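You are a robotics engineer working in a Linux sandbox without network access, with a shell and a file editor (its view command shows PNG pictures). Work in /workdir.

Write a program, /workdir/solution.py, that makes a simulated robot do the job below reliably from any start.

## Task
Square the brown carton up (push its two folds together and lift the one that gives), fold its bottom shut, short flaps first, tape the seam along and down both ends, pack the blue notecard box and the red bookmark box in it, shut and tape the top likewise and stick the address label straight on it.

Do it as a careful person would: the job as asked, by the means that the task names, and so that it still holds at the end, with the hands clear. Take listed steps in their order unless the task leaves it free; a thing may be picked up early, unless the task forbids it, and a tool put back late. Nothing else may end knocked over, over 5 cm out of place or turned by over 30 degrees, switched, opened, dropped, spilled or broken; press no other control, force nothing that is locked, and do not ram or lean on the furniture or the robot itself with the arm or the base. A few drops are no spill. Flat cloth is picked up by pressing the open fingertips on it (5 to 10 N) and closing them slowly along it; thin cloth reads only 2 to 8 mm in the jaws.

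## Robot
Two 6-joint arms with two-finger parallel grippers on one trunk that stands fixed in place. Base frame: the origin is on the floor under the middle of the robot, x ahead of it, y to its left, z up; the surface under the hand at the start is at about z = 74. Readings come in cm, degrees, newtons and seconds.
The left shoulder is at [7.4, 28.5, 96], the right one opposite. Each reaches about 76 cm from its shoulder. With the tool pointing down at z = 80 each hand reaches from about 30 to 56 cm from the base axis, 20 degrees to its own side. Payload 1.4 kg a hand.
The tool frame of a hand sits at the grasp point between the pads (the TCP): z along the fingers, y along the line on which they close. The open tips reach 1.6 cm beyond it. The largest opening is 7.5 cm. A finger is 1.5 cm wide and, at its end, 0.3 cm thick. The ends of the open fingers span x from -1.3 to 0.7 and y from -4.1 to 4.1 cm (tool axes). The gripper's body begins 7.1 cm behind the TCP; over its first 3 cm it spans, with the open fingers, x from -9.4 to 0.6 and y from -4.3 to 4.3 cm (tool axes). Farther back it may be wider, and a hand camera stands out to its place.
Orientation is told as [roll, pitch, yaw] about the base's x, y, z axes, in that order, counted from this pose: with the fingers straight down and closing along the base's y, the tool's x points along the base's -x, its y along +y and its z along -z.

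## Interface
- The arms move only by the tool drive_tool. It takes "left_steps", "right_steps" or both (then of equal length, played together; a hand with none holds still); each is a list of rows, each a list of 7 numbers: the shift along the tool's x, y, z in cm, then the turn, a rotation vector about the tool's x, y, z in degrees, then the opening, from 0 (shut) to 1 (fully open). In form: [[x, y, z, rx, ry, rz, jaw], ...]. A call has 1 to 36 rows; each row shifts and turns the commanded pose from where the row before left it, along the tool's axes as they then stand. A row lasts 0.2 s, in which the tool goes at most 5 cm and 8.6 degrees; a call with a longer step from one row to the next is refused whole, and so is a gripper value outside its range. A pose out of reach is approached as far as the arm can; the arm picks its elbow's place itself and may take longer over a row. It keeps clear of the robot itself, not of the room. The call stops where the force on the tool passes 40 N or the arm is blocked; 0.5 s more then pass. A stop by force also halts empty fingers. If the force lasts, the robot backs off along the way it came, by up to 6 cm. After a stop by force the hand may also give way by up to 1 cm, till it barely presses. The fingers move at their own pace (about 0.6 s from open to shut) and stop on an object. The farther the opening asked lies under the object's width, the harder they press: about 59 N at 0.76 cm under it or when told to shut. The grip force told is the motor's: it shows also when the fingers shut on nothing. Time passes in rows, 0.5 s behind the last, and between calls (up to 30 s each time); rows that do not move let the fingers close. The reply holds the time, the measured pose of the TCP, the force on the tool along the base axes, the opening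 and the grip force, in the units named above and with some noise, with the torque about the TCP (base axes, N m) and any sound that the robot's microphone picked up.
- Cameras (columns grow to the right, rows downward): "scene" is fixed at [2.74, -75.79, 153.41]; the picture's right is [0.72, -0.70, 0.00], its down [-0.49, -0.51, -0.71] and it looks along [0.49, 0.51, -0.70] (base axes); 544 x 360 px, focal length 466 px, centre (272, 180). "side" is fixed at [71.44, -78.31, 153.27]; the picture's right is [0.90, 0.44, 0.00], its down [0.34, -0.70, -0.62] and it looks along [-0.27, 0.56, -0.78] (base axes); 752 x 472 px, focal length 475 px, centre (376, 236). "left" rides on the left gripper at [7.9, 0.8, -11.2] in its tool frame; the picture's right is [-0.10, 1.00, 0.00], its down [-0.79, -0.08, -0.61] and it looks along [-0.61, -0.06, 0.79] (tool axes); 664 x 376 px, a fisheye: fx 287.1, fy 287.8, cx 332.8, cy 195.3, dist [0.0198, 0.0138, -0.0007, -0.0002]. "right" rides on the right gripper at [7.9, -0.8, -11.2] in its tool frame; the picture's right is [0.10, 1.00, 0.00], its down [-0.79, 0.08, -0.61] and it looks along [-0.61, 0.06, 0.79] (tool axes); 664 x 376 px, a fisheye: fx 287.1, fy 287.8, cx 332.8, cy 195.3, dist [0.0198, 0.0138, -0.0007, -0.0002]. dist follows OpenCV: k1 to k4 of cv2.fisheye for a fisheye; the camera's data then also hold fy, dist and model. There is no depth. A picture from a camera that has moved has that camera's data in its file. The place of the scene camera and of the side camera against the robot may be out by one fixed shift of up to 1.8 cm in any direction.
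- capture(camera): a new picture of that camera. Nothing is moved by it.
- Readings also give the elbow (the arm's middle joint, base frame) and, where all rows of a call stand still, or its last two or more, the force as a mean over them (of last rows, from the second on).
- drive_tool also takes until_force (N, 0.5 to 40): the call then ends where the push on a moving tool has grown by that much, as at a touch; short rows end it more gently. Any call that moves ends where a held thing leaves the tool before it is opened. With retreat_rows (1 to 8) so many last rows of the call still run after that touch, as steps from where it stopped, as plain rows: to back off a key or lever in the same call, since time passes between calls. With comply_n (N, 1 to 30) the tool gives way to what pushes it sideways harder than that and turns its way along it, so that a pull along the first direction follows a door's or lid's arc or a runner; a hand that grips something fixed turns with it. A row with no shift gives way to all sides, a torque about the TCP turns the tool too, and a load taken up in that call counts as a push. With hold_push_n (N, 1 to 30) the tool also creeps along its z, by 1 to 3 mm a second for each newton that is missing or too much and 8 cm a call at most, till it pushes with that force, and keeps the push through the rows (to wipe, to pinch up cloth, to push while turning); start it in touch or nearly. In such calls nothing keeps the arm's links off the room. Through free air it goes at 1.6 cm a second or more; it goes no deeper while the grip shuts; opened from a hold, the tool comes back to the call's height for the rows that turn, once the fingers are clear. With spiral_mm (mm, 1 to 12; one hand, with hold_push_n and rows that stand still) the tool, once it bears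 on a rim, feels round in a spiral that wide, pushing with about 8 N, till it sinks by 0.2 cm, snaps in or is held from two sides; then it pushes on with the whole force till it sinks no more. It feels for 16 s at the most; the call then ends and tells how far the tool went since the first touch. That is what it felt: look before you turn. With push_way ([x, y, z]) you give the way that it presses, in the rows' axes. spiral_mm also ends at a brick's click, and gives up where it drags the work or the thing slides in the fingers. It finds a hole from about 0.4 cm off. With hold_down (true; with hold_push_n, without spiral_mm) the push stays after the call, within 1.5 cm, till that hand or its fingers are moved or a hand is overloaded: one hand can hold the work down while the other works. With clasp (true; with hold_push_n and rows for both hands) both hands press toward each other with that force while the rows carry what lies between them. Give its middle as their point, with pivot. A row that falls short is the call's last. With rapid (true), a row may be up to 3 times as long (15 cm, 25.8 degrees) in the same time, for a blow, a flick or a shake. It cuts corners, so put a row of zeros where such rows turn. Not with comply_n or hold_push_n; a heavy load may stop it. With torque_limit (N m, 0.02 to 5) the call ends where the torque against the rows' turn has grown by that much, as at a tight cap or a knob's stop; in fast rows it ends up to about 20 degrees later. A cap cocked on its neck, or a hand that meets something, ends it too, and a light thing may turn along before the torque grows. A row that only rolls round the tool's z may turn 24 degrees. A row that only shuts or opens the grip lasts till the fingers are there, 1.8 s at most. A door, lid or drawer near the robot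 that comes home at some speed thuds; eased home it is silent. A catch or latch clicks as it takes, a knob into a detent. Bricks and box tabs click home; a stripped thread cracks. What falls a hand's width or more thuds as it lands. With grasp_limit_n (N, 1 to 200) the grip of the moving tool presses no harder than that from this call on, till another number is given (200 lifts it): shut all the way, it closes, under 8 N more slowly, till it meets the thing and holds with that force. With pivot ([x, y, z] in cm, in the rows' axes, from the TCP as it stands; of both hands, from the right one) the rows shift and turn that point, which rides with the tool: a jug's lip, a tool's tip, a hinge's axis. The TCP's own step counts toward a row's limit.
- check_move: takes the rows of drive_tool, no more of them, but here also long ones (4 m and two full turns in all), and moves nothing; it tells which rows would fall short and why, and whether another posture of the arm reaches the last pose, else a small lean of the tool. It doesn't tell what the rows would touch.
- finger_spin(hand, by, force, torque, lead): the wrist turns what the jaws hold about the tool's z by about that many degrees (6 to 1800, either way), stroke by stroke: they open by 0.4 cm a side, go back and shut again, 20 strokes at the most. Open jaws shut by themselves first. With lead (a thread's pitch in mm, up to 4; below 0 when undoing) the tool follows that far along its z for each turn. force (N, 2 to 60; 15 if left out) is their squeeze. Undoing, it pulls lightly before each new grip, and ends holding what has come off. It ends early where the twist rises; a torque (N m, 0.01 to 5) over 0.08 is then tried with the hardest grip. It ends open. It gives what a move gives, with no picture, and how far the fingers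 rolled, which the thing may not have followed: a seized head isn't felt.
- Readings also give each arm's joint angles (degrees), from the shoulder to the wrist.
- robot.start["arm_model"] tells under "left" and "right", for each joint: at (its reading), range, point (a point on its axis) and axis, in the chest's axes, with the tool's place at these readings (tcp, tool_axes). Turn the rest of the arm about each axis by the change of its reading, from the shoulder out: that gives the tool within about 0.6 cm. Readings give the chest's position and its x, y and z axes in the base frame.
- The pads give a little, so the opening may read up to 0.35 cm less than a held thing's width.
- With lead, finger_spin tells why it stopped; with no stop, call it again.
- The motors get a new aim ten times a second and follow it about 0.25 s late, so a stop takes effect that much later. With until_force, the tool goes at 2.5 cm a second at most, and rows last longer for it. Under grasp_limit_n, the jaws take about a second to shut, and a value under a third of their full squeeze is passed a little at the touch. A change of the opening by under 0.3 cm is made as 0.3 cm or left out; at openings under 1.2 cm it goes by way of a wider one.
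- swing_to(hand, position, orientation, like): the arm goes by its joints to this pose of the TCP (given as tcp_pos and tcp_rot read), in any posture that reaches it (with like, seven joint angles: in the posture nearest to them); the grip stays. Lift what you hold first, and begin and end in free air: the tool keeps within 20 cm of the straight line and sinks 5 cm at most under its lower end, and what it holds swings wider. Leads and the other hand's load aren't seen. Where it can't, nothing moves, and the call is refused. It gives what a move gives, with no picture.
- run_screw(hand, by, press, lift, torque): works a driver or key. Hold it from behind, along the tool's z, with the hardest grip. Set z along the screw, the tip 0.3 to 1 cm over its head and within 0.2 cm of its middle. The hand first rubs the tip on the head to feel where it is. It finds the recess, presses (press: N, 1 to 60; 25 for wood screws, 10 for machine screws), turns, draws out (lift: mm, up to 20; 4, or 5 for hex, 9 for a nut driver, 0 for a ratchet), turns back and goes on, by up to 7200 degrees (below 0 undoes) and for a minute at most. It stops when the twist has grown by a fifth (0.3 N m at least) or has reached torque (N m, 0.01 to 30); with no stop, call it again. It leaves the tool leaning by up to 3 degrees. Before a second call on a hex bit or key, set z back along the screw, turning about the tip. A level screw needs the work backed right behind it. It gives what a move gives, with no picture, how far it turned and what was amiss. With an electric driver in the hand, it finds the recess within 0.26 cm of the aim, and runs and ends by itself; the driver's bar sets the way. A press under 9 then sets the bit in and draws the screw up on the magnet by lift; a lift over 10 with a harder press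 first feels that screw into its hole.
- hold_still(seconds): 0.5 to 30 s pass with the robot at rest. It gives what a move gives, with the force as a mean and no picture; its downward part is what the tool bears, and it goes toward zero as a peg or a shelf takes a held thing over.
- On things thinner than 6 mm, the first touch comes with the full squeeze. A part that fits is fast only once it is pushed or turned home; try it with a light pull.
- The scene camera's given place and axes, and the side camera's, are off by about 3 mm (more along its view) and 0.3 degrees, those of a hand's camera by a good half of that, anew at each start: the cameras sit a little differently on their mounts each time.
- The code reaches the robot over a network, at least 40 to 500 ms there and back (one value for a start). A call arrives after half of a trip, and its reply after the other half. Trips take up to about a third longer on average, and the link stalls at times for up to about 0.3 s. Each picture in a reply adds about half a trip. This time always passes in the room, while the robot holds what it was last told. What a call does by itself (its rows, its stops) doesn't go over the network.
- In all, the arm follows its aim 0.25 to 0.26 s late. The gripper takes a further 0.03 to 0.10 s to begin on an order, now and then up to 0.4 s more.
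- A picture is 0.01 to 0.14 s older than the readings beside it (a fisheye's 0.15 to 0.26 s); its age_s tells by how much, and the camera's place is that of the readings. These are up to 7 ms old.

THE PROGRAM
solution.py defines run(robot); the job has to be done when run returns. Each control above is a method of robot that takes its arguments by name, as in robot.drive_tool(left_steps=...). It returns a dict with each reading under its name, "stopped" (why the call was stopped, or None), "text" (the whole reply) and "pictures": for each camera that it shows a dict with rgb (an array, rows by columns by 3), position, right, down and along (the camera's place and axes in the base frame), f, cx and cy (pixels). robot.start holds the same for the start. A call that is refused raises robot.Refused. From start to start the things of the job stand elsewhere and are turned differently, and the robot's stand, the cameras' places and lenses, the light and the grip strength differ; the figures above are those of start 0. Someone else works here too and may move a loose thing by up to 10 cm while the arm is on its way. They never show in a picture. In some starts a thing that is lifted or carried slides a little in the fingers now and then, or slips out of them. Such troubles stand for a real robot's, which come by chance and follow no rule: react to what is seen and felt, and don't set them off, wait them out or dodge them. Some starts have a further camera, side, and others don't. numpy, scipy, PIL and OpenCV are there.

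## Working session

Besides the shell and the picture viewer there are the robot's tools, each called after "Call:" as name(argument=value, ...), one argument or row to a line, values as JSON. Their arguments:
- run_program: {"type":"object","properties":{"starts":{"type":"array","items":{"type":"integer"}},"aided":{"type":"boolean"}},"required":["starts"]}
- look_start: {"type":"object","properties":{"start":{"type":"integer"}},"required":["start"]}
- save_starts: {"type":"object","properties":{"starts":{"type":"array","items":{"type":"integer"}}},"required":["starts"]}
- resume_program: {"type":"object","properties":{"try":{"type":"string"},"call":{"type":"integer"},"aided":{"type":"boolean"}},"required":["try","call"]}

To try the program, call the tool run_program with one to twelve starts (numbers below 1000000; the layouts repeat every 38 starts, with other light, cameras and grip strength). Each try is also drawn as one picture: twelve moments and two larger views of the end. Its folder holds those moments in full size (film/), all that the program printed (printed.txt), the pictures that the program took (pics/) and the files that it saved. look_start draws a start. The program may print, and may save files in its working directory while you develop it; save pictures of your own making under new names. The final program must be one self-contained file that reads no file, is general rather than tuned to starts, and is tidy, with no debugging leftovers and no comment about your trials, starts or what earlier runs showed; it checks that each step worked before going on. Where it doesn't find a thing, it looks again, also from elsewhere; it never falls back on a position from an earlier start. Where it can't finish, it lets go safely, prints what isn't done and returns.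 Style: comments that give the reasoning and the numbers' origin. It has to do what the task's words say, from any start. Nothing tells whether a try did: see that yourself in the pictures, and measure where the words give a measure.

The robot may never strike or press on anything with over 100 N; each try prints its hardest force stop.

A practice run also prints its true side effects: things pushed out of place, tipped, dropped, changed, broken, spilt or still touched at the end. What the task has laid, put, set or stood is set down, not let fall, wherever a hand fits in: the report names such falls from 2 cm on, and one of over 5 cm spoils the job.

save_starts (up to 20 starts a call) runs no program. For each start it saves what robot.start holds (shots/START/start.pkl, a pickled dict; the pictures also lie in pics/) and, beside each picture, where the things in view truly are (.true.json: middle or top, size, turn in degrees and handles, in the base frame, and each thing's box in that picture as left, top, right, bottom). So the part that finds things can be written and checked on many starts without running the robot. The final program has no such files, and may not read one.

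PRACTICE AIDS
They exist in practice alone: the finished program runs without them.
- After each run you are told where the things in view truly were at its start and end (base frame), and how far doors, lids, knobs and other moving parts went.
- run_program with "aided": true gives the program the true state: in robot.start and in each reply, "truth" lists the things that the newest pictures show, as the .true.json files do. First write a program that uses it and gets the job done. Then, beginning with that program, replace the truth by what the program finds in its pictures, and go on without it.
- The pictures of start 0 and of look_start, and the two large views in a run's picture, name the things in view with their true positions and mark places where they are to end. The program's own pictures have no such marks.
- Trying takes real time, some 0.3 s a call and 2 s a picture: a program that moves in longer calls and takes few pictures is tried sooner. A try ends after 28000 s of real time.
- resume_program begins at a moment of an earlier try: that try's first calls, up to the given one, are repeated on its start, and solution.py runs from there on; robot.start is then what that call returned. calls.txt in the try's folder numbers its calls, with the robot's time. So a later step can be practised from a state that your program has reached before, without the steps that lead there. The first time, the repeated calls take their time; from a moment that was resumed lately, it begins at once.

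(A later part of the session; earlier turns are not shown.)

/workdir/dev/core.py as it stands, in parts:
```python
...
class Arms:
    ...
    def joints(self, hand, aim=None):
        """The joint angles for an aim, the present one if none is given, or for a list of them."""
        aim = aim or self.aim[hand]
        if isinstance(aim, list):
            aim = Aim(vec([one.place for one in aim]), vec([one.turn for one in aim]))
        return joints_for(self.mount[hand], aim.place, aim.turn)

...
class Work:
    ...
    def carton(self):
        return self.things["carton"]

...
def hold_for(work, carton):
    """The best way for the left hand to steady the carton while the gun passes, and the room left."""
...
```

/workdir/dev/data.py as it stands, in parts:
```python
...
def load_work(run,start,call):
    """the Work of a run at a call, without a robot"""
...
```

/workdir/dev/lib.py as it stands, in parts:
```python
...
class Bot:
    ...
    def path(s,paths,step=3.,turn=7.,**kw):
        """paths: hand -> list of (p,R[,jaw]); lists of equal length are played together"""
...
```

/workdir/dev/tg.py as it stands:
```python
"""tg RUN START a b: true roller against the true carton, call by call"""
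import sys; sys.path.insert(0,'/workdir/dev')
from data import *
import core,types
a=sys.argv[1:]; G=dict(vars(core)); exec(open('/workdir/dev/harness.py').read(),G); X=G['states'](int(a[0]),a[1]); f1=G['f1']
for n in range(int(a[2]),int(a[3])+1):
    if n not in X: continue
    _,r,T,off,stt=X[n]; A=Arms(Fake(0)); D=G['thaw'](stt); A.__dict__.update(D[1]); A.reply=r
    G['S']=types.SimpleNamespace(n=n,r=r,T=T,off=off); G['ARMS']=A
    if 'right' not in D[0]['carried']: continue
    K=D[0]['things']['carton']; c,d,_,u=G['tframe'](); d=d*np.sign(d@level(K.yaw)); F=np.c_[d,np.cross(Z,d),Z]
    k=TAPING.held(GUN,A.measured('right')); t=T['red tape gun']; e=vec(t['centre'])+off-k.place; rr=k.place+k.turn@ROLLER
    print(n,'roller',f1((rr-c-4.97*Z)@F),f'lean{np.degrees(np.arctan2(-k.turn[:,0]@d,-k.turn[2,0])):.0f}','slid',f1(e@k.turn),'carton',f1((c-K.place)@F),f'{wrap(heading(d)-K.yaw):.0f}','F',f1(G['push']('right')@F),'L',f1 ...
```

```bash
cd /workdir; ./lg 100 | grep -v " seen " | cut -c1-190
```

```text
--- 100_start23
no side camera
offset [0.3 -0.1 0]
 =0@55 =1@71 =2@87
 =3@120
 =4@137
 =5@180
 =6@210
 =7@286
 =8@313
 =9@330 =10@349 =11@367
 =12@411
 =13@441
 =14@516 =15@538 =16@554 =17@570
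 =18@583
> label [0.1 3.4 5.0] turn-0.1 tilt0 z[83.9, 84.0]
--- 100_start24
offset [-0.6 0 0]
 =0@56 =1@74 =2@110
 =3@158
 =4@176
 =5@220
 =6@250
Trying again: there is no room to tape the carton
Looking again: the carton is not as it should be
Trying again: there is no room to tape the carton
Looking again: there is no room to tape the carton
Trying again: there is no room to tape the carton
Looking again: there is no room to tape the carton
Not done 7 taping the bottom: there is no room to tape the carton #433
> label [-8.2 2.4 -5.0] turn-58.2 tilt0 z[81.4, 81.6]
--- 100_start25
no side camera
offset [0.1 -0.2 0]
 =0@55 =1@71
> #98 carry blue by travel -0.1 lb44-label@5:-0.1 lb44-label f@7:-0.0
 =2@103
 =3@146
 =4@162
 =5@205
 =6@232
 =7@307
 =8@335
 =9@352 =10@371
 #381 STOP stopped in row 1 (left hand): the force on the tool passed its limit at 162 N (the readings are from after the stop); the commanded pose is now the measured one
Trying again: the red bookmark box is not in the carton
 =11@423
 =12@467
 =13@497
 =14@571 =15@593 =16@609 =17@625
 =18@638
> label [0.5 3.5 5.0] turn0.4 tilt0 z[83.9, 84.0]
--- 100_start26
offset [0.2 -0.3 0]
 =0@56 =1@74 =2@92
 =3@128
 =4@146
 =5@190
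 =6@221
 =7@303
 =8@333
 =9@351 =10@373 =11@394
 =12@439
 =13@470
 =14@551 =15@575 =16@591 =17@609
 =18@624
> label [-0.5 3.5 5.0] turn3.0 tilt0 z[83.9, 84.0]
--- 100_start27
no side camera
offset [-1.2 0.2 0]
 =0@55 =1@71
Trying again: the red bookmark box has been moved
 =2@124
 =3@157
 =4@185
 =5@228
 =6@258
 =7@333
 =8@361
 =9@378 =10@397 =11@417
 =12@460
 =13@490
 =14@564 =15@587 =16@603 =17@619
 =18@632
> label [0.4 3.8 5.0] turn1.1 tilt0 z[84.0, 84.1]
--- 100_start28
offset [-0.4 0.2 0]
 =0@56 =1@56
> #87 carry blue by travel 0 lb47-label@5:0 lb47-label f@7:0.7
 =2@92
 =3@128
 =4@145
 =5@188
 =6@218
 =7@318
 =8@348
 =9@365 =10@386 =11@407
 =12@452
 =13@483
 =14@564 =15@588 =16@604 =17@622
 =18@637
> label [0.1 3.3 5.0] turn1.4 tilt0 z[84.0, 84.0]
--- 100_start30
no side camera
offset [0 0 0]
 =0@55 =1@71 =2@103
 =3@146
 =4@163
 =5@206
 =6@236
 =7@331
 =8@360
 =9@377 =10@396 =11@415
 =12@459
 =13@489
 =14@563 =15@585 =16@602 =17@618
 =18@631
> label [0.7 3.9 5.0] turn0.6 tilt0 z[84.0, 84.0]
--- 100_start31
offset [-0.1 -0.3 0]
 =0@56 =1@74 =2@111
 =3@147
 =4@165
 =5@208
 =6@236
 =7@317
 =8@347
 =9@365 =10@386 =11@408
 =12@452
 =13@483
 =14@563 =15@587 =16@603 =17@621
 =18@636
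> label [0 3.3 5.0] turn0.5 tilt0 z[84.0, 84.0]
--- 100_start34
no side camera
offset [0.5 0 0]
 =0@55 =1@71
Trying again: the red bookmark box has been moved
 =2@106
 =3@139
 =4@155
 =5@198
 =6@228
 =7@302
 =8@330
 =9@347 =10@366 =11@385
 =12@429
 =13@459
 =14@533 =15@556 =16@572 =17@588
 =18@601
> label [0.2 3.7 5.0] turn-0.6 tilt0 z[83.9, 84.0]
--- 100_start35
offset [0.3 0 0]
 =0@56 =1@74
> #87 carry blue by travel -0.2 lb47-label@6:-0.2 lb46-red boo@7:1.4
 =2@92
 =3@128
 =4@145
 =5@189
 =6@220
Trying again: the tape does not stick
 =7@554
 =8@581
 =9@599 =10@620 =11@640
 =12@684
 =13@714
 =14@794 =15@818 =16@834 =17@852
 =18@867
> label [0.3 4.0 5.0] turn0 tilt0 z[83.9, 84.0]
--- 100_start36
no side camera
offset [-0.2 -0.1 0]
 =0@55 =1@71
Trying again: the red bookmark box has been moved
 =2@122
 =3@155
 =4@171
 =5@213
 =6@242
 =7@319
 =8@347
 =9@364 =10@383
Trying again: the red bookmark box does not go down into the carton
 =11@445
 =12@489
 =13@519
 =14@594 =15@616 =16@632 =17@648
 =18@661
> label [-0.2 3.9 5.0] turn1.4 tilt0 z[83.9, 84.0]
--- 100_start37
offset [0.3 0.1 0]
 =0@56 =1@74 =2@92
 #114 STOP stopped in row 6 (left hand): the force on the tool passed its limit at 55 N (the readings are from after the stop); the commanded pose is now the measured one
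 =3@130
 =4@159
 =5@203
 =6@234
 =7@316
 =8@347
 =9@364 =10@386 =11@407
 =12@452
 =13@482
 =14@562 =15@587 =16@603 =17@621
 =18@636
> label [0 3.2 5.0] turn0.7 tilt0 z[83.9, 84.0]
```

```bash
cd /workdir && ./lg 100:24 100:35 | cut -c1-170; ./lg 100:25 | sed -n 12,26p; cat src/77_pack.py
```

```text
--- 100_start24
offset [-0.6 0 0]
 =0@56 =1@74 =2@110
 #158 seen [42.0 -9.3 81.2] hd90 c78 [0 0 0 0] m0.99 | [42.0 -9.2 81.5] hd90 sh78
 =3@158
 #176 seen [44.1 -13.3 86.2] hd129 c108 [0 0 0 0] m0.99 | [44.0 -13.4 86.1] hd129 sh72 B:0,0,1,-3 T:0,-0,1,1
 =4@176
 #220 seen [44.0 -13.4 86.2] hd129 c92 [ 76 100 -3 -2] m0.98 | [43.9 -13.3 86.1] hd129 sh88 B:80,80,-0,-0 T:0,-0,-0,2
 =5@220
 #250 seen [43.0 -12.6 86.2] hd125 c93 [84 86 48 49] m0.96 | [43.0 -12.6 86.1] hd125 sh87 B:89,89,49,48 T:0,-0,1,1
 =6@250
 #322 seen [43.0 -12.5 86.2] hd124 c93 [90 90 90 90] m0.99 | [43.0 -12.5 86.1] hd125 sh87 T:0,-0,2,2
 #348 seen [48.9 -5.8 86.2] hd101 c91 [86 86 45 45] m0.87 | [48.9 -5.7 86.1] hd101 sh87 T:0,-0,-1,1
 #357 seen [48.8 -5.7 86.2] hd102 c93 [86 86 45 45] m0.93 | [48.9 -5.7 86.1] hd101 sh87 T:0,-0,-1,1
Trying again: there is no room to tape the carton
Looking again: the carton is not as it should be
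 #391 seen [48.8 8.4 86.2] hd-145 c92 [86 86 45 45] m0.75 | [43.1 9.5 86.5] hd31 sh87 T:1,-0,-1,1
Trying again: there is no room to tape the carton
Looking again: there is no room to tape the carton
 #412 seen [43.2 5.8 86.2] hd-160 c88 [86 86 45 45] m0.80 | [43.1 9.5 86.5] hd31 sh87 T:1,-0,-1,1
Trying again: there is no room to tape the carton
Looking again: there is no room to tape the carton
 #433 seen [45.8 6.9 86.2] hd-144 c90 [86 86 45 45] m0.71 | [43.1 9.5 86.5] hd31 sh87 T:1,-0,-1,1
Not done 7 taping the bottom: there is no room to tape the carton #433
> label [-8.2 2.4 -5.0] turn-58.2 tilt0 z[81.4, 81.6]
--- 100_start35
offset [0.3 0 0]
 =0@56 =1@74
> #87 carry blue by travel -0.2 lb47-label@6:-0.2 lb46-red boo@7:1.4
 =2@92
 #128 seen [40.1 -8.1 81.2] hd107 c78 [0 0 0 0] m0.99 | [40 -8.1 81.5] hd107 sh79
 =3@128
 #145 seen [40.5 -15.4 86.2] hd125 c107 [0 0 0 0] m0.98 | [40.3 -15.6 86.1] hd125 sh71 B:0,-0,0,-8 T:0,-0,1,1
 =4@145
 #189 seen [39.3 -15.5 86.2] hd125 c93 [87 74 0 -9] m0.95 | [39.4 -15.4 86.1] hd125 sh87 B:78,78,-1,-6 T:0,-0,0,1
 =5@189
 #220 seen [38.3 -15.4 86.2] hd121 c92 [85 84 44 46] m0.90 | [38.1 -15.5 86.1] hd121 sh87 B:89,89,47,46 T:0,-0,2,1
 =6@220
 #294 seen [38.3 -15.3 86.2] hd121 c92 [90 90 90 90] m0.99 | [38.2 -15.4 86.1] hd121 sh87 T:0,-0,0,2
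 #377 seen [38.9 -16.1 86.2] hd122 c92 [90 90 90 90] m0.99 | [38.8 -16.1 86.1] hd122 sh87 T:0,-0,0,1
 #460 seen [39.3 -16.3 86.2] hd123 c92 [90 90 90 90] m0.99 | [39.2 -16.4 86.1] hd124 sh87 T:0,-0,0,1
Trying again: the tape does not stick
 #545 seen [39.8 -16.9 86.2] hd123 c92 [90 90 90 90] m0.99 | [39.7 -17.0 86.1] hd124 sh87 T:0,-0,0,1
 =7@554
 #566 seen [40.5 -17.9 86.2] hd107 c93 [90 90 90 90] m1.00 | [40.5 -18.0 86.1] hd107 sh87 T:0,-0,0,1
 #581 seen [42.4 -17.2 81.2] hd108 c94 [90 90 90 90] m0.98 | [42.5 -17.5 81.6] hd108 sh87 T:0,-0,0,1
 =8@581
 #599 seen [36.8 -4.6 79.0] hd99 c87 [0 0 0 0] m0.99 | [36.7 -4.6 79.0] hd99 sh87 T:-0,-0,-2,1
 =9@599 =10@620 =11@640
 #684 seen [43.8 -17.7 79.0] hd130 c87 [88 83 0 -4] m0.87 | [43.8 -17.7 79.0] hd130 sh87 T:78,85,-1,1
 =12@684
 #714 seen [43.4 -17.4 79.0] hd131 c89 [86 87 46 46] m0.90 | [43.3 -17.5 79.0] hd131 sh88 T:88,88,47,47
 =13@714
 #785 seen [43.4 -17.3 79.0] hd131 c87 [90 90 90 90] m1.00 | [43.3 -17.4 79.0] hd131 sh88 T:90,90,90,90
 =14@794 =15@818 =16@834 =17@852
 #861 seen [43.4 -17.2 79.0] hd131 c88 [90 90 90 90] m0.99 | [43.3 -17.4 79.0] hd131 sh88 T:90,90,90,90
 =18@867
> label [0.3 4.0 5.0] turn0 tilt0 z[83.9, 84.0]
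 =5@205
 #232 seen [42.4 -12.8 86.2] hd126 c92 [89 86 47 46] m0.94 | [42.3 -12.7 86.1] hd126 sh87 B:89,89,49,47 T:0,0,1,0
 =6@232
 #299 seen [42.2 -12.5 86.2] hd126 c92 [90 90 90 90] m0.94 | [42.4 -12.7 86.1] hd126 sh87 T:0,0,1,1
 =7@307
 #319 seen [42.7 -14.2 86.2] hd106 c93 [90 90 90 90] m0.93 | [42.7 -14.3 86.1] hd105 sh87 T:0,0,0,1
 #335 seen [45.3 -13.7 81.2] hd105 c93 [90 90 90 90] m0.84 | [45.2 -13.8 81.6] hd105 sh87 T:0,0,0,1
 =8@335
 #352 seen [39.1 -1.7 79.0] hd89 c88 [0 0 0 0] m0.98 | [38.8 -1.9 79.0] hd88 sh87 T:0,0,-3,1
 =9@352 =10@371
 #381 STOP stopped in row 1 (left hand): the force on the tool passed its limit at 162 N (the readings are from after the stop); the commanded pose is now the measured one
Trying again: the red bookmark box is not in the carton
 =11@423
 #467 seen [46.5 -10.7 79.0] hd135 c88 [90 95 0 -1] m0.84 | [46.5 -10.8 79.0] hd135 sh87 T:78,84,0,1
 =12@467


# ---------------------------------------------------------------- packing

def lowering(carton, thing):
    """The left hand's aims from above the flaps to the thing's place beside a long wall.

    From its body to its camera the hand is 19.8 cm long, with 20.6 between the short flaps. So the
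    body goes in first, and moves up to its flap before the camera follows. High up, the fingers
    tilt away from the shoulder for reach; low down, they lean out to keep the body off the wall.
    """
    (d, n, _), (width, _, height) = carton.turn.T, thing.size
    side, away = n if thing.name == GOODS[0].name else -n, level(heading(carton.place - BELIEVED["left"].place))
    # The floor is two layers of card.
    place = vec(*carton.place[:2], TABLE + 2 * CARD + height + 0.4)
    return [Aim(place + up * Z + along * d + share * (5.8 - width / 2) * side,
                turned(cross(tilt * away + 8 * share * side, Z)) @ axes(-Z, d), 0)
            for up, along, share, tilt in ((21, 0, 0, 25), (12, 1, 0, 15), (7, 1.2, 0.3, 5), (4.5, 1.2, 0.5, 0),
                                           (2.8, -0.8, 1, 0), (0, -0.8, 1, 0))]


def packing_place(work, also):
    """A place for the open carton at which it can be packed and its short flaps taken."""
    def rate(carton):
        # On its shut bottom it stands firmly even 3 cm over the table's edge.
        yield work.over_table(carton.box().corners()) + 4
        yield work.gap_round(carton)
        for good in GOODS:
            yield work.ease(without=["carton"], left=lowering(carton, good))
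            yield box_grip(work.supposing(carton), work.things[good.name])[1] + 1
        yield from (short_style(work, hand, carton, carton)[1] + 1 for hand in HANDS)
        yield from also(carton)

    spots = product(work.edge + np.arange(5, 24, 2), range(-16, 10, 2), (100, 112, 88))
    return choose_place("pack the carton", standing_carton((38, -6), 100, False), spots, rate)


def lies_inside(work, good):
    """Whether a look from above shows the box's colour over half of its own area of the carton's floor."""
    carton = work.carton
    floor = np.stack(np.broadcast_arrays(*np.ix_(np.arange(-10, 10, 0.25), np.arange(-6.7, 6.7, 0.25)), -2), axis=-1)
    for hand in HANDS:
        for view in work.look_at(hand, carton.place, 32, tilts=(0, 10)):
            colours, free = view.sample(carton.place + floor @ carton.turn.T)
            if (free * (colour_classes(colours, view)[good.material] > 0.8)).sum() / 16 > 0.25 * good.size[:2].prod():
                return True
    return False


def put_in(work, good):
    arms, name = work.arms, good.name
    if box_grip(work, work.things[name])[1] < 0:
        make_handy(work, name)
    grip = pick(work, "left", name, lambda thing: box_grip(work, thing)[0])
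    thing, way = work.things[name], lowering(work.carton, good)
    arms.move(step=1, left=grip.aim(thing).shifted(5 * Z))
    work.travel(name, left=way[0])
    with suppress(Slipped):
        # The joints' friction, 2.5 N here, would else leave the box hanging.
        arms.move(step=1.2, left=[*way, replace(way[-1], force=-2.5 * Z)])
    height = arms.measured("left").place[2]
    stuck = height > way[-1].place[2] + 1.2 and abs(arms.width("left") - grip.width) < 0.7
    if not stuck:
        work.unload("left")
        work.note(laid(thing, *work.carton.place[:2], thing.yaw))
        arms.grip("left", (grip.width + 0.8) / OPENING, grasp_limit_n=200)
    arms.move(step=1.5, left=[replace(aim, jaw=None) for aim in way[:0:-1] if aim.place[2] > height - 1.3]
              + [replace(way[0], jaw=None)])
    check(not stuck, f"the {name} does not go down into the carton")


def pack(work, good):
    # A box that has slipped from the fingers over the carton lies in it already.
    if work.carton.box().distance(work.things[good.name].place) > 2:
        put_in(work, good)
    if not lies_inside(work, good):
        work.look_for("left", good.name)
        raise Failed(f"the {good.name} is not in the carton")
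    del work.things[good.name]
```

View /workdir/runs/100_start24/film.png

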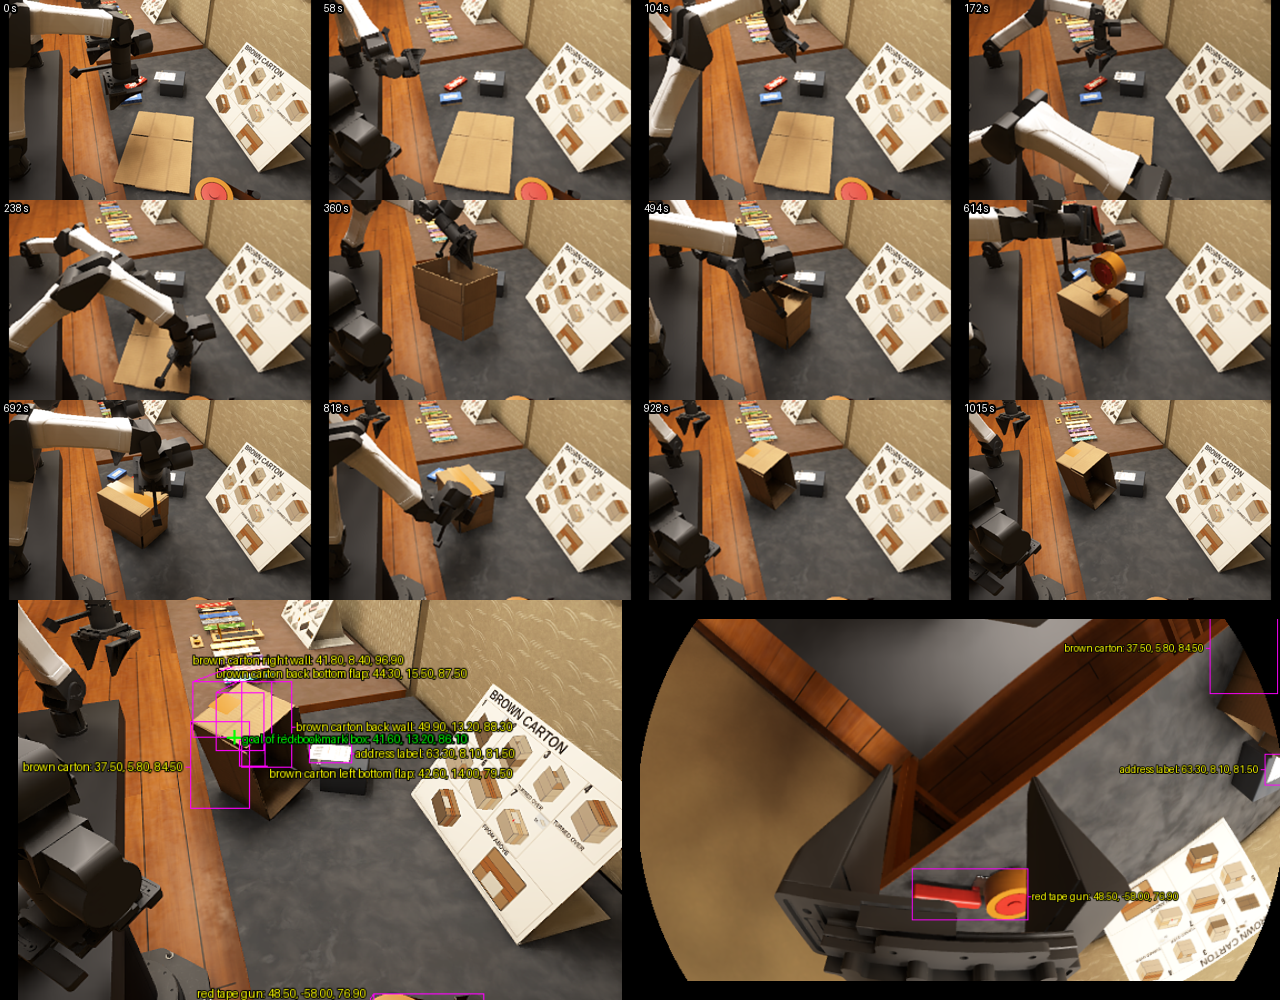

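```bash
cd /workdir && python3 dev/ends.py 100:24:7 100:35:7; python3 dev/tg.py 100 24 278 302; cat dev/tr.py | head -20; python3 dev/tr.py 100 24 330 346
```

```text
24 7 322 [0. 1. 0.]
35 7 294 [0. 1. 0.]
35 7 377 [0. 1. 0.]
35 7 460 [0. 1. 0.]
35 7 545 [0. 0. 0.]
278 roller [-11.7 -0.4 -1.4] lean-25 slid [-0.1 0.1 -0.2] carton [-0.1 0.1 -0.1] -0 F [0.6 1.5 4.5] L [1.8 0.5 -19.9] 
279 roller [-11.5 -0.5 1.7] lean-15 slid [-0.2 0.2 -0.1] carton [-0.1 0.1 -0.1] -0 F [-1.1 1.0 4.9] L [2.2 0.4 -20.0] 
280 roller [-9.2 -0.4 1.3] lean-6 slid [-0.2 0.2 -0.2] carton [-0.1 0.1 -0.1] -0 F [-1.0 1.4 5.1] L [2.3 0.3 -20.0] 
281 roller [-9.2 -0.3 1.3] lean-6 slid [-0.3 0.2 -0.3] carton [-0.1 0.1 -0.1] -0 F [-1.0 1.3 5.1] L [2.3 0.3 -20.0] 
282 roller [-9.2 0.1 0.9] lean-1 slid [-0.3 0.1 -0.3] carton [-0.0 0.1 -0.1] -0 F [-0.7 0.0 -2.2] L [2.3 0.3 -20.0] rip
283 roller [-3.2 -0.0 0.9] lean9 slid [-0.3 0.2 -0.2] carton [-0.0 0.1 -0.1] -0 F [0.3 0.7 -1.8] L [2.1 0.5 -19.8] rip, rip
284 roller [-3.2 -0.0 0.9] lean9 slid [-0.2 0.2 -0.3] carton [-0.0 0.1 -0.1] -0 F [0.3 0.6 -1.9] L [2.9 0.0 1.9] 
285 roller [-3.2 -0.0 0.9] lean9 slid [-0.2 0.2 -0.2] carton [-0.0 0.1 -0.1] -0 F [0.2 0.6 -1.9] L [1.6 -0.3 0.1] 
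286 roller [-3.0 -0.1 0.9] lean9 slid [-0.3 0.2 -0.3] carton [-0.1 0.1 -0.1] -0 F [0.2 0.7 -1.8] L [1.0 0.0 -13.2] 
287 roller [2.7 0.1 0.8] lean24 slid [-0.2 0.2 -0.3] carton [-0.0 0.1 -0.1] -0 F [0.6 -0.1 -3.3] L [0.6 -0.2 -13.2] rip, rip
288 roller [8.6 -0.0 0.7] lean41 slid [-0.2 0.2 -0.4] carton [-0.0 0.1 -0.1] -0 F [1.1 -0.3 -3.1] L [0.6 -0.2 -13.2] rip, rip
289 roller [9.6 0.3 0.7] lean44 slid [-0.1 0.3 -0.4] carton [-0.0 0.1 -0.1] -0 F [1.2 -0.8 -2.2] L [0.6 -0.2 -13.2] rip
290 roller [9.6 0.3 0.7] lean44 slid [-0.1 0.3 -0.4] carton [-0.0 0.1 -0.1] -0 F [1.2 -0.8 -2.2] L [0.6 -0.2 -13.2] 
291 roller [8.7 1.0 1.8] lean47 slid [-0.2 0.2 -0.4] carton [-0.1 -0.1 -0.1] -0 F [0.3 -1.6 2.5] L [1.3 -0.1 -13.3] 
292 roller [10.6 1.6 2.3] lean47 slid [-0.1 0.2 -0.4] carton [-0.1 -0.5 -0.1] -0 F [0.1 -2.7 2.3] L [0.8 0.6 -13.4] 
293 roller [12.4 -0.0 0.8] lean43 slid [-0.1 0.3 -0.4] carton [-0.1 -0.5 -0.1] -0 F [-1.9 -2.4 -2.9] L [1.1 0.6 -13.4] 
294 roller [6.3 3.4 0.8] lean57 slid [-0.4 0.1 -0.5] carton [0.1 -0.4 -0.0] -0 F [-1.5 -1.6 -0.2] L [3.2 0.6 -13.6] 
295 roller [5.3 3.4 0.7] lean60 slid [-0.3 0.2 -0.5] carton [-0.0 -0.4 -0.1] -1 F [-0.6 -0.1 -3.7] L [3.6 0.6 -13.6] 
296 roller [4.6 3.5 0.7] lean62 slid [-0.3 0.2 -0.5] carton [-0.0 -0.4 -0.1] -1 F [-0.8 0.2 -6.4] L [3.6 0.5 -13.6] 
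297 roller [3.2 3.5 0.6] lean56 slid [-0.3 0.2 -0.4] carton [-0.0 -0.4 -0.1] -1 F [0.7 0.1 -4.7] L [3.7 0.5 -13.6] 
298 roller [2.5 2.8 0.7] lean48 slid [-0.3 0.2 -0.5] carton [-0.0 -0.4 -0.1] -1 F [0.4 -1.3 -6.0] L [3.7 0.5 -13.6] 
299 roller [7.1 -0.6 0.8] lean35 slid [-0.2 0.2 -0.5] carton [-0.0 -0.4 -0.1] -1 F [1.3 -1.6 -6.3] L [2.4 0.6 -13.5] snap, rip
300 roller [15.7 0.4 -3.7] lean25 slid [-0.3 -0.0 -0.6] carton [-0.0 -0.4 -0.1] -1 F [0.0 0.2 4.1] L [0.7 0.4 -13.3] 
301 roller [-15.7 -0.2 -3.2] lean-34 slid [-0.0 -0.0 -0.5] carton [-0.0 -0.0 -0.1] -1 F [-1.2 -0.1 3.7] L [0.3 -0.2 -0.2] snap
302 roller [-15.6 -0.3 -4.6] lean-35 slid [0.0 -0.1 -0.5] carton [-0.0 -0.0 -0.1] -1 F [-1.4 0.7 3.7] L [0.3 -0.2 -0.2] 
"""tr RUN START a b [hands]: true carton and the hands' errors and forces, call by call"""
import sys; sys.path.insert(0,'/workdir/dev')
from data import *
import core,types
a=sys.argv[1:]; G=dict(vars(core)); exec(open('/workdir/dev/harness.py').read(),G); X=G['states'](int(a[0]),a[1])
hands=[h for h in HANDS if len(a)<5 or h[0] in a[4]]
for n in range(int(a[2]),int(a[3])+1):
    if n not in X: continue
    _,r,T,off,stt=X[n]; A=Arms(Fake(0)); A.__dict__.update(G['thaw'](stt)[1]); A.reply=r
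    G['S']=types.SimpleNamespace(n=n,r=r,T=T,off=off); G['ARMS']=A; G['st']('',hands)
#330  c[43.0 -12.5 86.1] hd125 dz0.00 th90 sh87 B:90,90,90,90 T:0,-0,2,2 L e[0.2 -0.1 -0.2] F[-0.3 0.7 0.7] w0.0 R e[-0.0 0.1 0.3] F[0.3 0.1 -0.8] w5.3
#331  c[43.0 -12.5 86.1] hd125 dz0.00 th90 sh87 B:90,90,90,90 T:0,-0,2,2 L e[0.2 -0.1 -0.2] F[-0.3 0.7 0.7] w0.0 R e[-0.0 0.1 0.3] F[0.3 0.1 -0.8] w5.3
#332  c[43.0 -12.5 86.1] hd125 dz0.00 th90 sh87 B:90,90,90,90 T:0,-0,2,2 L e[0.2 -0.1 -0.3] F[-0.3 0.8 0.8] w0.0 R e[-0.0 0.2 0.0] F[-0.3 -0.6 0.2] w7.5
#333  c[43.0 -12.5 86.1] hd125 dz0.00 th90 sh87 B:90,90,90,90 T:0,-0,2,2 L e[0.2 -0.1 -0.2] F[-0.2 0.7 0.7] w0.0 R e[-0.0 0.1 0.3] F[-0.3 -0.3 -0.3] w7.5
#334  c[43.0 -12.5 86.1] hd125 dz0.00 th90 sh87 B:90,90,90,90 T:0,-0,2,2 L e[0.2 -0.1 -0.2] F[-0.2 0.7 0.7] w0.0 R e[-0.1 -0.1 0.3] F[0.9 0.9 -0.9] w7.5
#335  c[44.2 -12.1 86.1] hd121 dz0.00 th90 sh87 B:90,90,90,90 T:0,-0,-1,2 L e[0.3 -2.0 3.8] F[-0.3 3.9 -2.6] w7.5 R e[-0.1 -0.1 0.3] F[0.9 0.9 -0.9] w7.5
#336  c[44.7 -11.6 86.1] hd120 dz0.00 th90 sh87 B:90,90,90,90 T:0,-0,-2,2 L e[0.5 -2.9 5.5] F[-0.8 5.6 -3.5] w7.5 R e[-0.1 -0.0 0.3] F[0.9 0.8 -0.8] w7.5
#337  c[44.7 -11.5 86.2] hd120 dz-0.01 th90 sh87 B:90,90,90,90 T:0,-0,-2,2 L e[0.4 -2.7 5.5] F[0.9 2.5 -4.6] w7.5 R e[-0.1 -0.0 0.3] F[1.0 0.8 -0.9] w7.5
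#338  c[45.4 -9.5 86.1] hd111 dz0.00 th90 sh87 B:90,90,90,90 T:0,-0,-1,1 L e[1.4 -2.3 5.0] F[0.2 -0.3 -0.0] w7.5 R e[-2.0 1.8 -0.2] F[0.4 0.7 -0.7] w7.5
#339  c[45.5 -7.6 86.1] hd107 dz0.00 th90 sh87 B:90,90,90,90 T:0,-0,-1,1 L e[1.9 -2.0 5.2] F[0.5 -0.5 -0.4] w7.5 R e[-2.2 1.8 -0.4] F[-0.4 -0.2 -0.5] w7.5
#340  c[47.0 -8.0 86.1] hd115 dz0.00 th90 sh87 B:90,90,90,90 T:0,-0,-1,1 L e[0.0 0.0 -0.2] F[-1.1 1.2 1.4] w7.5 R e[-0.1 0.1 0.3] F[0.5 -0.1 -0.7] w7.5
#341  c[48.9 -5.7 86.1] hd101 dz0.00 th90 sh87 B:90,90,90,90 T:0,-0,-1,1 L e[-0.1 -0.0 -0.1] F[0.1 -0.1 0.9] w7.5 R e[-0.0 0.1 0.3] F[0.2 -0.4 -0.5] w7.5
#342  c[48.9 -5.7 86.1] hd101 dz0.00 th90 sh87 B:90,90,90,90 T:0,-0,-1,1 L e[-0.1 -0.1 -0.1] F[0.2 0.2 1.6] w7.5 R e[-0.0 0.1 0.3] F[0.2 -0.4 -0.5] w7.5
#343  c[48.9 -5.7 86.1] hd101 dz0.00 th90 sh87 B:90,90,90,90 T:0,-0,-1,1 L e[-0.1 -0.1 -0.1] F[0.2 0.2 1.5] w7.5 R e[-0.0 0.2 0.1] F[0.0 -0.3 -0.2] w7.5
#344  c[48.9 -5.7 86.1] hd101 dz0.00 th90 sh87 B:90,90,90,90 T:0,-0,-1,1 L e[-0.1 -0.1 -0.1] F[0.2 0.2 1.5] w7.5 R e[-0.0 0.2 0.1] F[0.0 -0.3 -0.2] w7.5
#345  c[48.9 -5.7 86.1] hd101 dz0.00 th90 sh87 B:90,90,90,90 T:0,-0,-1,1 L e[-0.1 -0.1 -0.1] F[0.2 0.2 1.5] w7.5 R e[-0.0 0.2 0.1] F[0.0 -0.3 -0.2] w7.5
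#346  c[48.9 -5.7 86.1] hd101 dz0.00 th90 sh87 B:90,90,90,90 T:0,-0,-1,1 L e[-0.1 -0.1 -0.1] F[0.2 0.2 1.5] w7.5 R e[-0.0 0.2 0.1] F[0.0 -0.3 -0.2] w7.5
```

View /workdir/v/a.png

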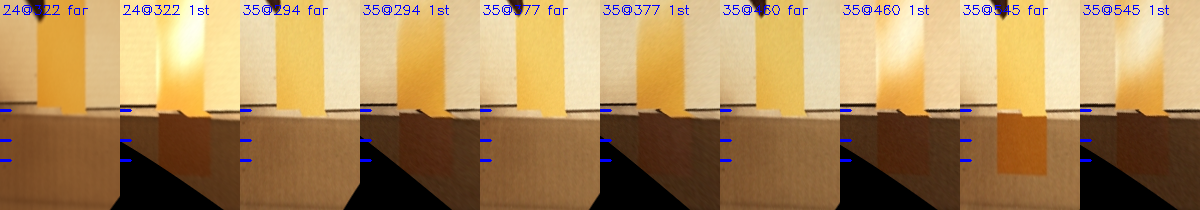

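```bash
cd /workdir && python3 /tmp/h4.py 100:24:286 100:35:256 100:35:339 100:35:508; python3 dev/tg.py 100 35 260 272; cat > /tmp/h7.py <<'EOF'
import sys; sys.path.insert(0,'/workdir/dev')
from plan import *
for run,s,n in ((100,24,286),(100,35,258),(100,35,509),(100,25,265),(100,31,275)):
    w=load_work(run,s,n); print(s,w.carton.place,w.carton.yaw,hold_for(w,w.carton),w.arms.joints('left').round())
EOF
python3 /tmp/h7.py
```

```text
100:24:286
   289 end [  1.7 -10.3   5.5] aim [ 1.2 -9.9  5. ] b4 4.9 lean err 3.0 root [ 0. -0.  6.] []
   290 end [  1.7 -10.3   5.5] aim [ 1.2 -9.9  5. ] b4 4.9 lean err 3.0 root [0. 0. 6.] []
   291 end [  1.5 -10.2   5.5] aim [ 0.6 -9.3  3.9] b4 4.8 lean err 5.5 root [0. 0. 6.] []
   292 end [-0.2 -9.6  5.3] aim [-1.1 -8.2  3. ] b4 4.0 lean err 7.2 root [0. 0. 6.] []
   293 end [-0.3 -9.4  4.8] aim [ 0.3 -8.3  0.4] b4 3.9 lean err 10.4 root [0. 0. 6.] []
   294 end [ 2.5 -9.8  0.9] aim [ 0.4 -8.5  0.6] b3 3.9 lean err 11.3 root [0. 0. 6.] []
   295 end [ 3.3 -9.8 -0.2] aim [ 1.4 -8.5 -1.3] b3 4.0 lean err 14.1 root [0. 0. 6.] []
   296 end [ 3.8 -9.8 -0.9] aim [ 2.1 -8.5 -2.6] b3 4.3 lean err 16.2 root [0. 0. 6.] []
100:35:256
   261 end [  4.3 -10.6   3.5] aim [  4.2 -10.5   3.6] b5 5.3 lean err 0.3 root [0. 0. 6.] []
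   262 end [  4.3 -10.6   3.5] aim [  4.2 -10.5   3.6] b5 5.3 lean err 0.3 root [0. 0. 6.] []
   263 end [ 4.  -9.9  2.4] aim [ 3.7 -9.9  2.4] b3 4.7 lean err 0.5 root [ 0. -0.  6.] []
   264 end [ 3.3 -9.6  2. ] aim [ 2.2 -8.8  1.3] b3 4.0 lean err 3.7 root [0. 0. 6.] []
   265 end [ 3.4 -9.2  0.8] aim [ 4.1 -8.8 -1.1] b3 3.5 lean err 4.0 root [ 0. -0.  6.] []
   266 end [  6.7 -10.2  -0.8] aim [ 4.2 -9.1 -0.9] b3 5.9 lean err 13.5 root [ 0. -0.  6.] []
100:35:339
   344 end [  4.5 -10.5   4.2] aim [  4.3 -10.6   4.3] b5 5.0 lean err 0.4 root [0. 0. 6.] []
   345 end [  4.4 -10.5   4.1] aim [  4.3 -10.6   4.3] b5 5.1 lean err 0.3 root [0. 0. 6.] []
   346 end [ 4.  -9.9  3.1] aim [ 3.8 -9.9  3.2] b5 4.8 lean err 0.6 root [ 0. -0.  6.] []
   347 end [ 3.7 -9.8  2.8] aim [ 2.3 -8.8  2. ] b3 4.5 lean err 4.8 root [ 0. -0.  6.] []
   348 end [ 3.5 -9.4  1.4] aim [ 4.1 -8.9 -0.4] b3 3.8 lean err 4.5 root [ 0. -0.  6.] []
   349 end [  6.7 -10.2  -0.3] aim [ 4.3 -9.2 -0.2] b3 5.9 lean err 13.4 root [0. 0. 6.] []
100:35:508
   515 end [  3.7 -11.1   3.6] aim [  3.8 -11.1   3.7] b5 5.8 lean err 0.6 root [ 0. -0.  6.] []
   516 end [  1.8 -10.    2.6] aim [  2.2 -10.1   2.6] b3 4.1 lean err 1.0 root [ 0. -0.  6.] []
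   517 end [  3.7 -10.    0.1] aim [  3.9 -10.2   0.1] b3 4.4 lean err 0.7 root [0. 0. 6.] []
   518 end [  4.  -10.2   0.1] aim [  4.1 -10.4   0.4] b3 4.6 lean err 0.9 root [ 0. -0.  6.] []
   519 end [  5.2 -10.3  -1.4] aim [  5.3 -10.4  -1.4] b3 5.3 lean err 1.4 root [0. 0. 6.] []
   520 end [  6.  -10.3  -2.6] aim [  6.2 -10.4  -2.6] b3 5.9 lean err 1.5 root [0. 0. 6.] []
260 roller [8.0 -0.1 1.0] lean42 slid [0.3 0.2 -0.1] carton [0.2 0.2 -0.1] 0 F [1.1 -0.4 -3.6] L [0.3 -0.0 -13.0] rip, rip
261 roller [9.4 -0.1 1.0] lean46 slid [0.2 0.3 -0.2] carton [0.2 0.2 -0.1] 0 F [1.5 -0.2 -2.3] L [0.3 -0.0 -13.0] 
262 roller [9.4 -0.1 1.0] lean46 slid [0.2 0.3 -0.2] carton [0.2 0.2 -0.1] 0 F [1.6 -0.0 -2.2] L [0.3 -0.0 -13.0] 
263 roller [9.7 -0.0 1.0] lean48 slid [0.1 0.1 -0.2] carton [0.2 0.2 -0.1] 0 F [0.8 -0.4 3.8] L [1.0 -0.1 -13.1] rip
264 roller [10.3 1.0 1.2] lean49 slid [0.1 0.2 -0.1] carton [0.2 0.0 -0.0] 0 F [2.1 -2.0 5.1] L [0.6 0.2 -13.2] 
265 roller [10.3 0.1 1.0] lean51 slid [0.3 0.2 -0.2] carton [0.1 -0.0 -0.1] 1 F [-0.1 -0.7 -2.7] L [1.2 -0.3 -13.1] 
266 roller [5.6 2.9 1.1] lean60 slid [0.1 0.1 -0.0] carton [0.1 -0.0 -0.1] 1 F [0.2 -0.4 0.7] L [3.2 0.3 -13.2] rip
267 roller [4.2 3.4 1.0] lean63 slid [0.1 0.1 -0.1] carton [0.2 0.0 -0.1] 0 F [-0.2 0.0 -2.8] L [3.3 0.2 -13.2] 
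268 roller [3.2 4.0 0.9] lean67 slid [0.2 0.2 -0.1] carton [0.2 0.0 -0.1] 0 F [-0.3 0.4 -5.0] L [3.3 0.2 -13.2] 
269 roller [1.9 4.1 0.9] lean60 slid [0.1 0.2 -0.1] carton [0.2 0.0 -0.1] 0 F [0.0 -0.2 -4.8] L [3.3 0.2 -13.2] 
270 roller [0.9 3.5 0.9] lean51 slid [0.2 0.2 -0.1] carton [0.2 0.0 -0.1] 0 F [-0.4 -1.2 -7.3] L [3.2 0.2 -13.2] 
271 roller [2.6 2.0 0.9] lean43 slid [0.1 0.2 -0.1] carton [0.2 0.0 -0.1] 0 F [2.7 -0.8 -8.8] L [2.2 0.2 -13.1] 
272 roller [15.8 -0.5 -3.5] lean25 slid [0.1 0.1 -0.1] carton [0.2 0.0 -0.1] 0 F [0.4 0.9 4.2] L [0.7 0.3 -13.1] rip
24 [ 42.97 -12.5   86.2 ] 125.04535766213753 ((5, -105, 72, -80), np.float64(0.007783991231679721)) [-22.  56.  62.  38. -73. -14.]
35 [ 38.31 -15.48  86.2 ] 121.01868357457022 ((5, -105, 72, -80), np.float64(0.0705013953264082)) [-29.  48.  80.  17. -68. -30.]
35 [ 39.86 -17.13  86.2 ] 123.15989460198752 ((5, -105, 72, -80), np.float64(0.805877878322578)) [-29.  49.  69.  26. -67. -32.]
25 [ 42.24 -12.63  86.2 ] 126.4737882079593 ((5, -105, 72, -80), np.float64(0.7188853531844934)) [-22.  56.  63.  40. -73. -14.]
31 [ 42.19 -13.4   86.2 ] 125.49129505372171 ((5, -105, 72, -80), np.float64(0.4433982004055288)) [-25.  57.  62.  38. -68. -16.]
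```

```bash
cd /workdir && grep -n -i -B1 -A12 "^GUN\b\|^ROLL\|^def gun_parts\|GUN =" src/30_shapes.py | head -60
```

```text
276-LEAFLET_FOOT = brick("leaflet", "white", (1.5, 42, 1.5))
277:ROLL = vec(3.75, 0.85, 0)
278-# The roll, the handle, the tape on its way to the roller, and the plate that carries them.
279:GUN = Thing("tape gun", "gun", vec(30.7, 12.5, 5.8),
280-            [drum(*ROLL[:2], (-2.35, 2.45), 5.4), block((-15.25, -3), (-2.8, -0.6), (-1.75, 1.75)),
281-             vec([(*xy, z) for xy in ((8.6, 3.2), (13.3, -5.7), (13.6, -5.6)) for z in (-2.35, 2.45)]),
282-             vec((-4, 2.7, -2.8), (7.5, 2.7, -2.8), (12, -3.7, -2.8), (-4, -3, -2.8))], Z * (TABLE + 2.9))
283-# What the roll looks like from above, however the gun lies: at least this patch.
284-ANY_ROLL = Thing(GUN.name, "gun", vec(9, 9, 2), [drum(0, 0, (-1, 1), 4.5)], Z * (TABLE + 4.3))
```

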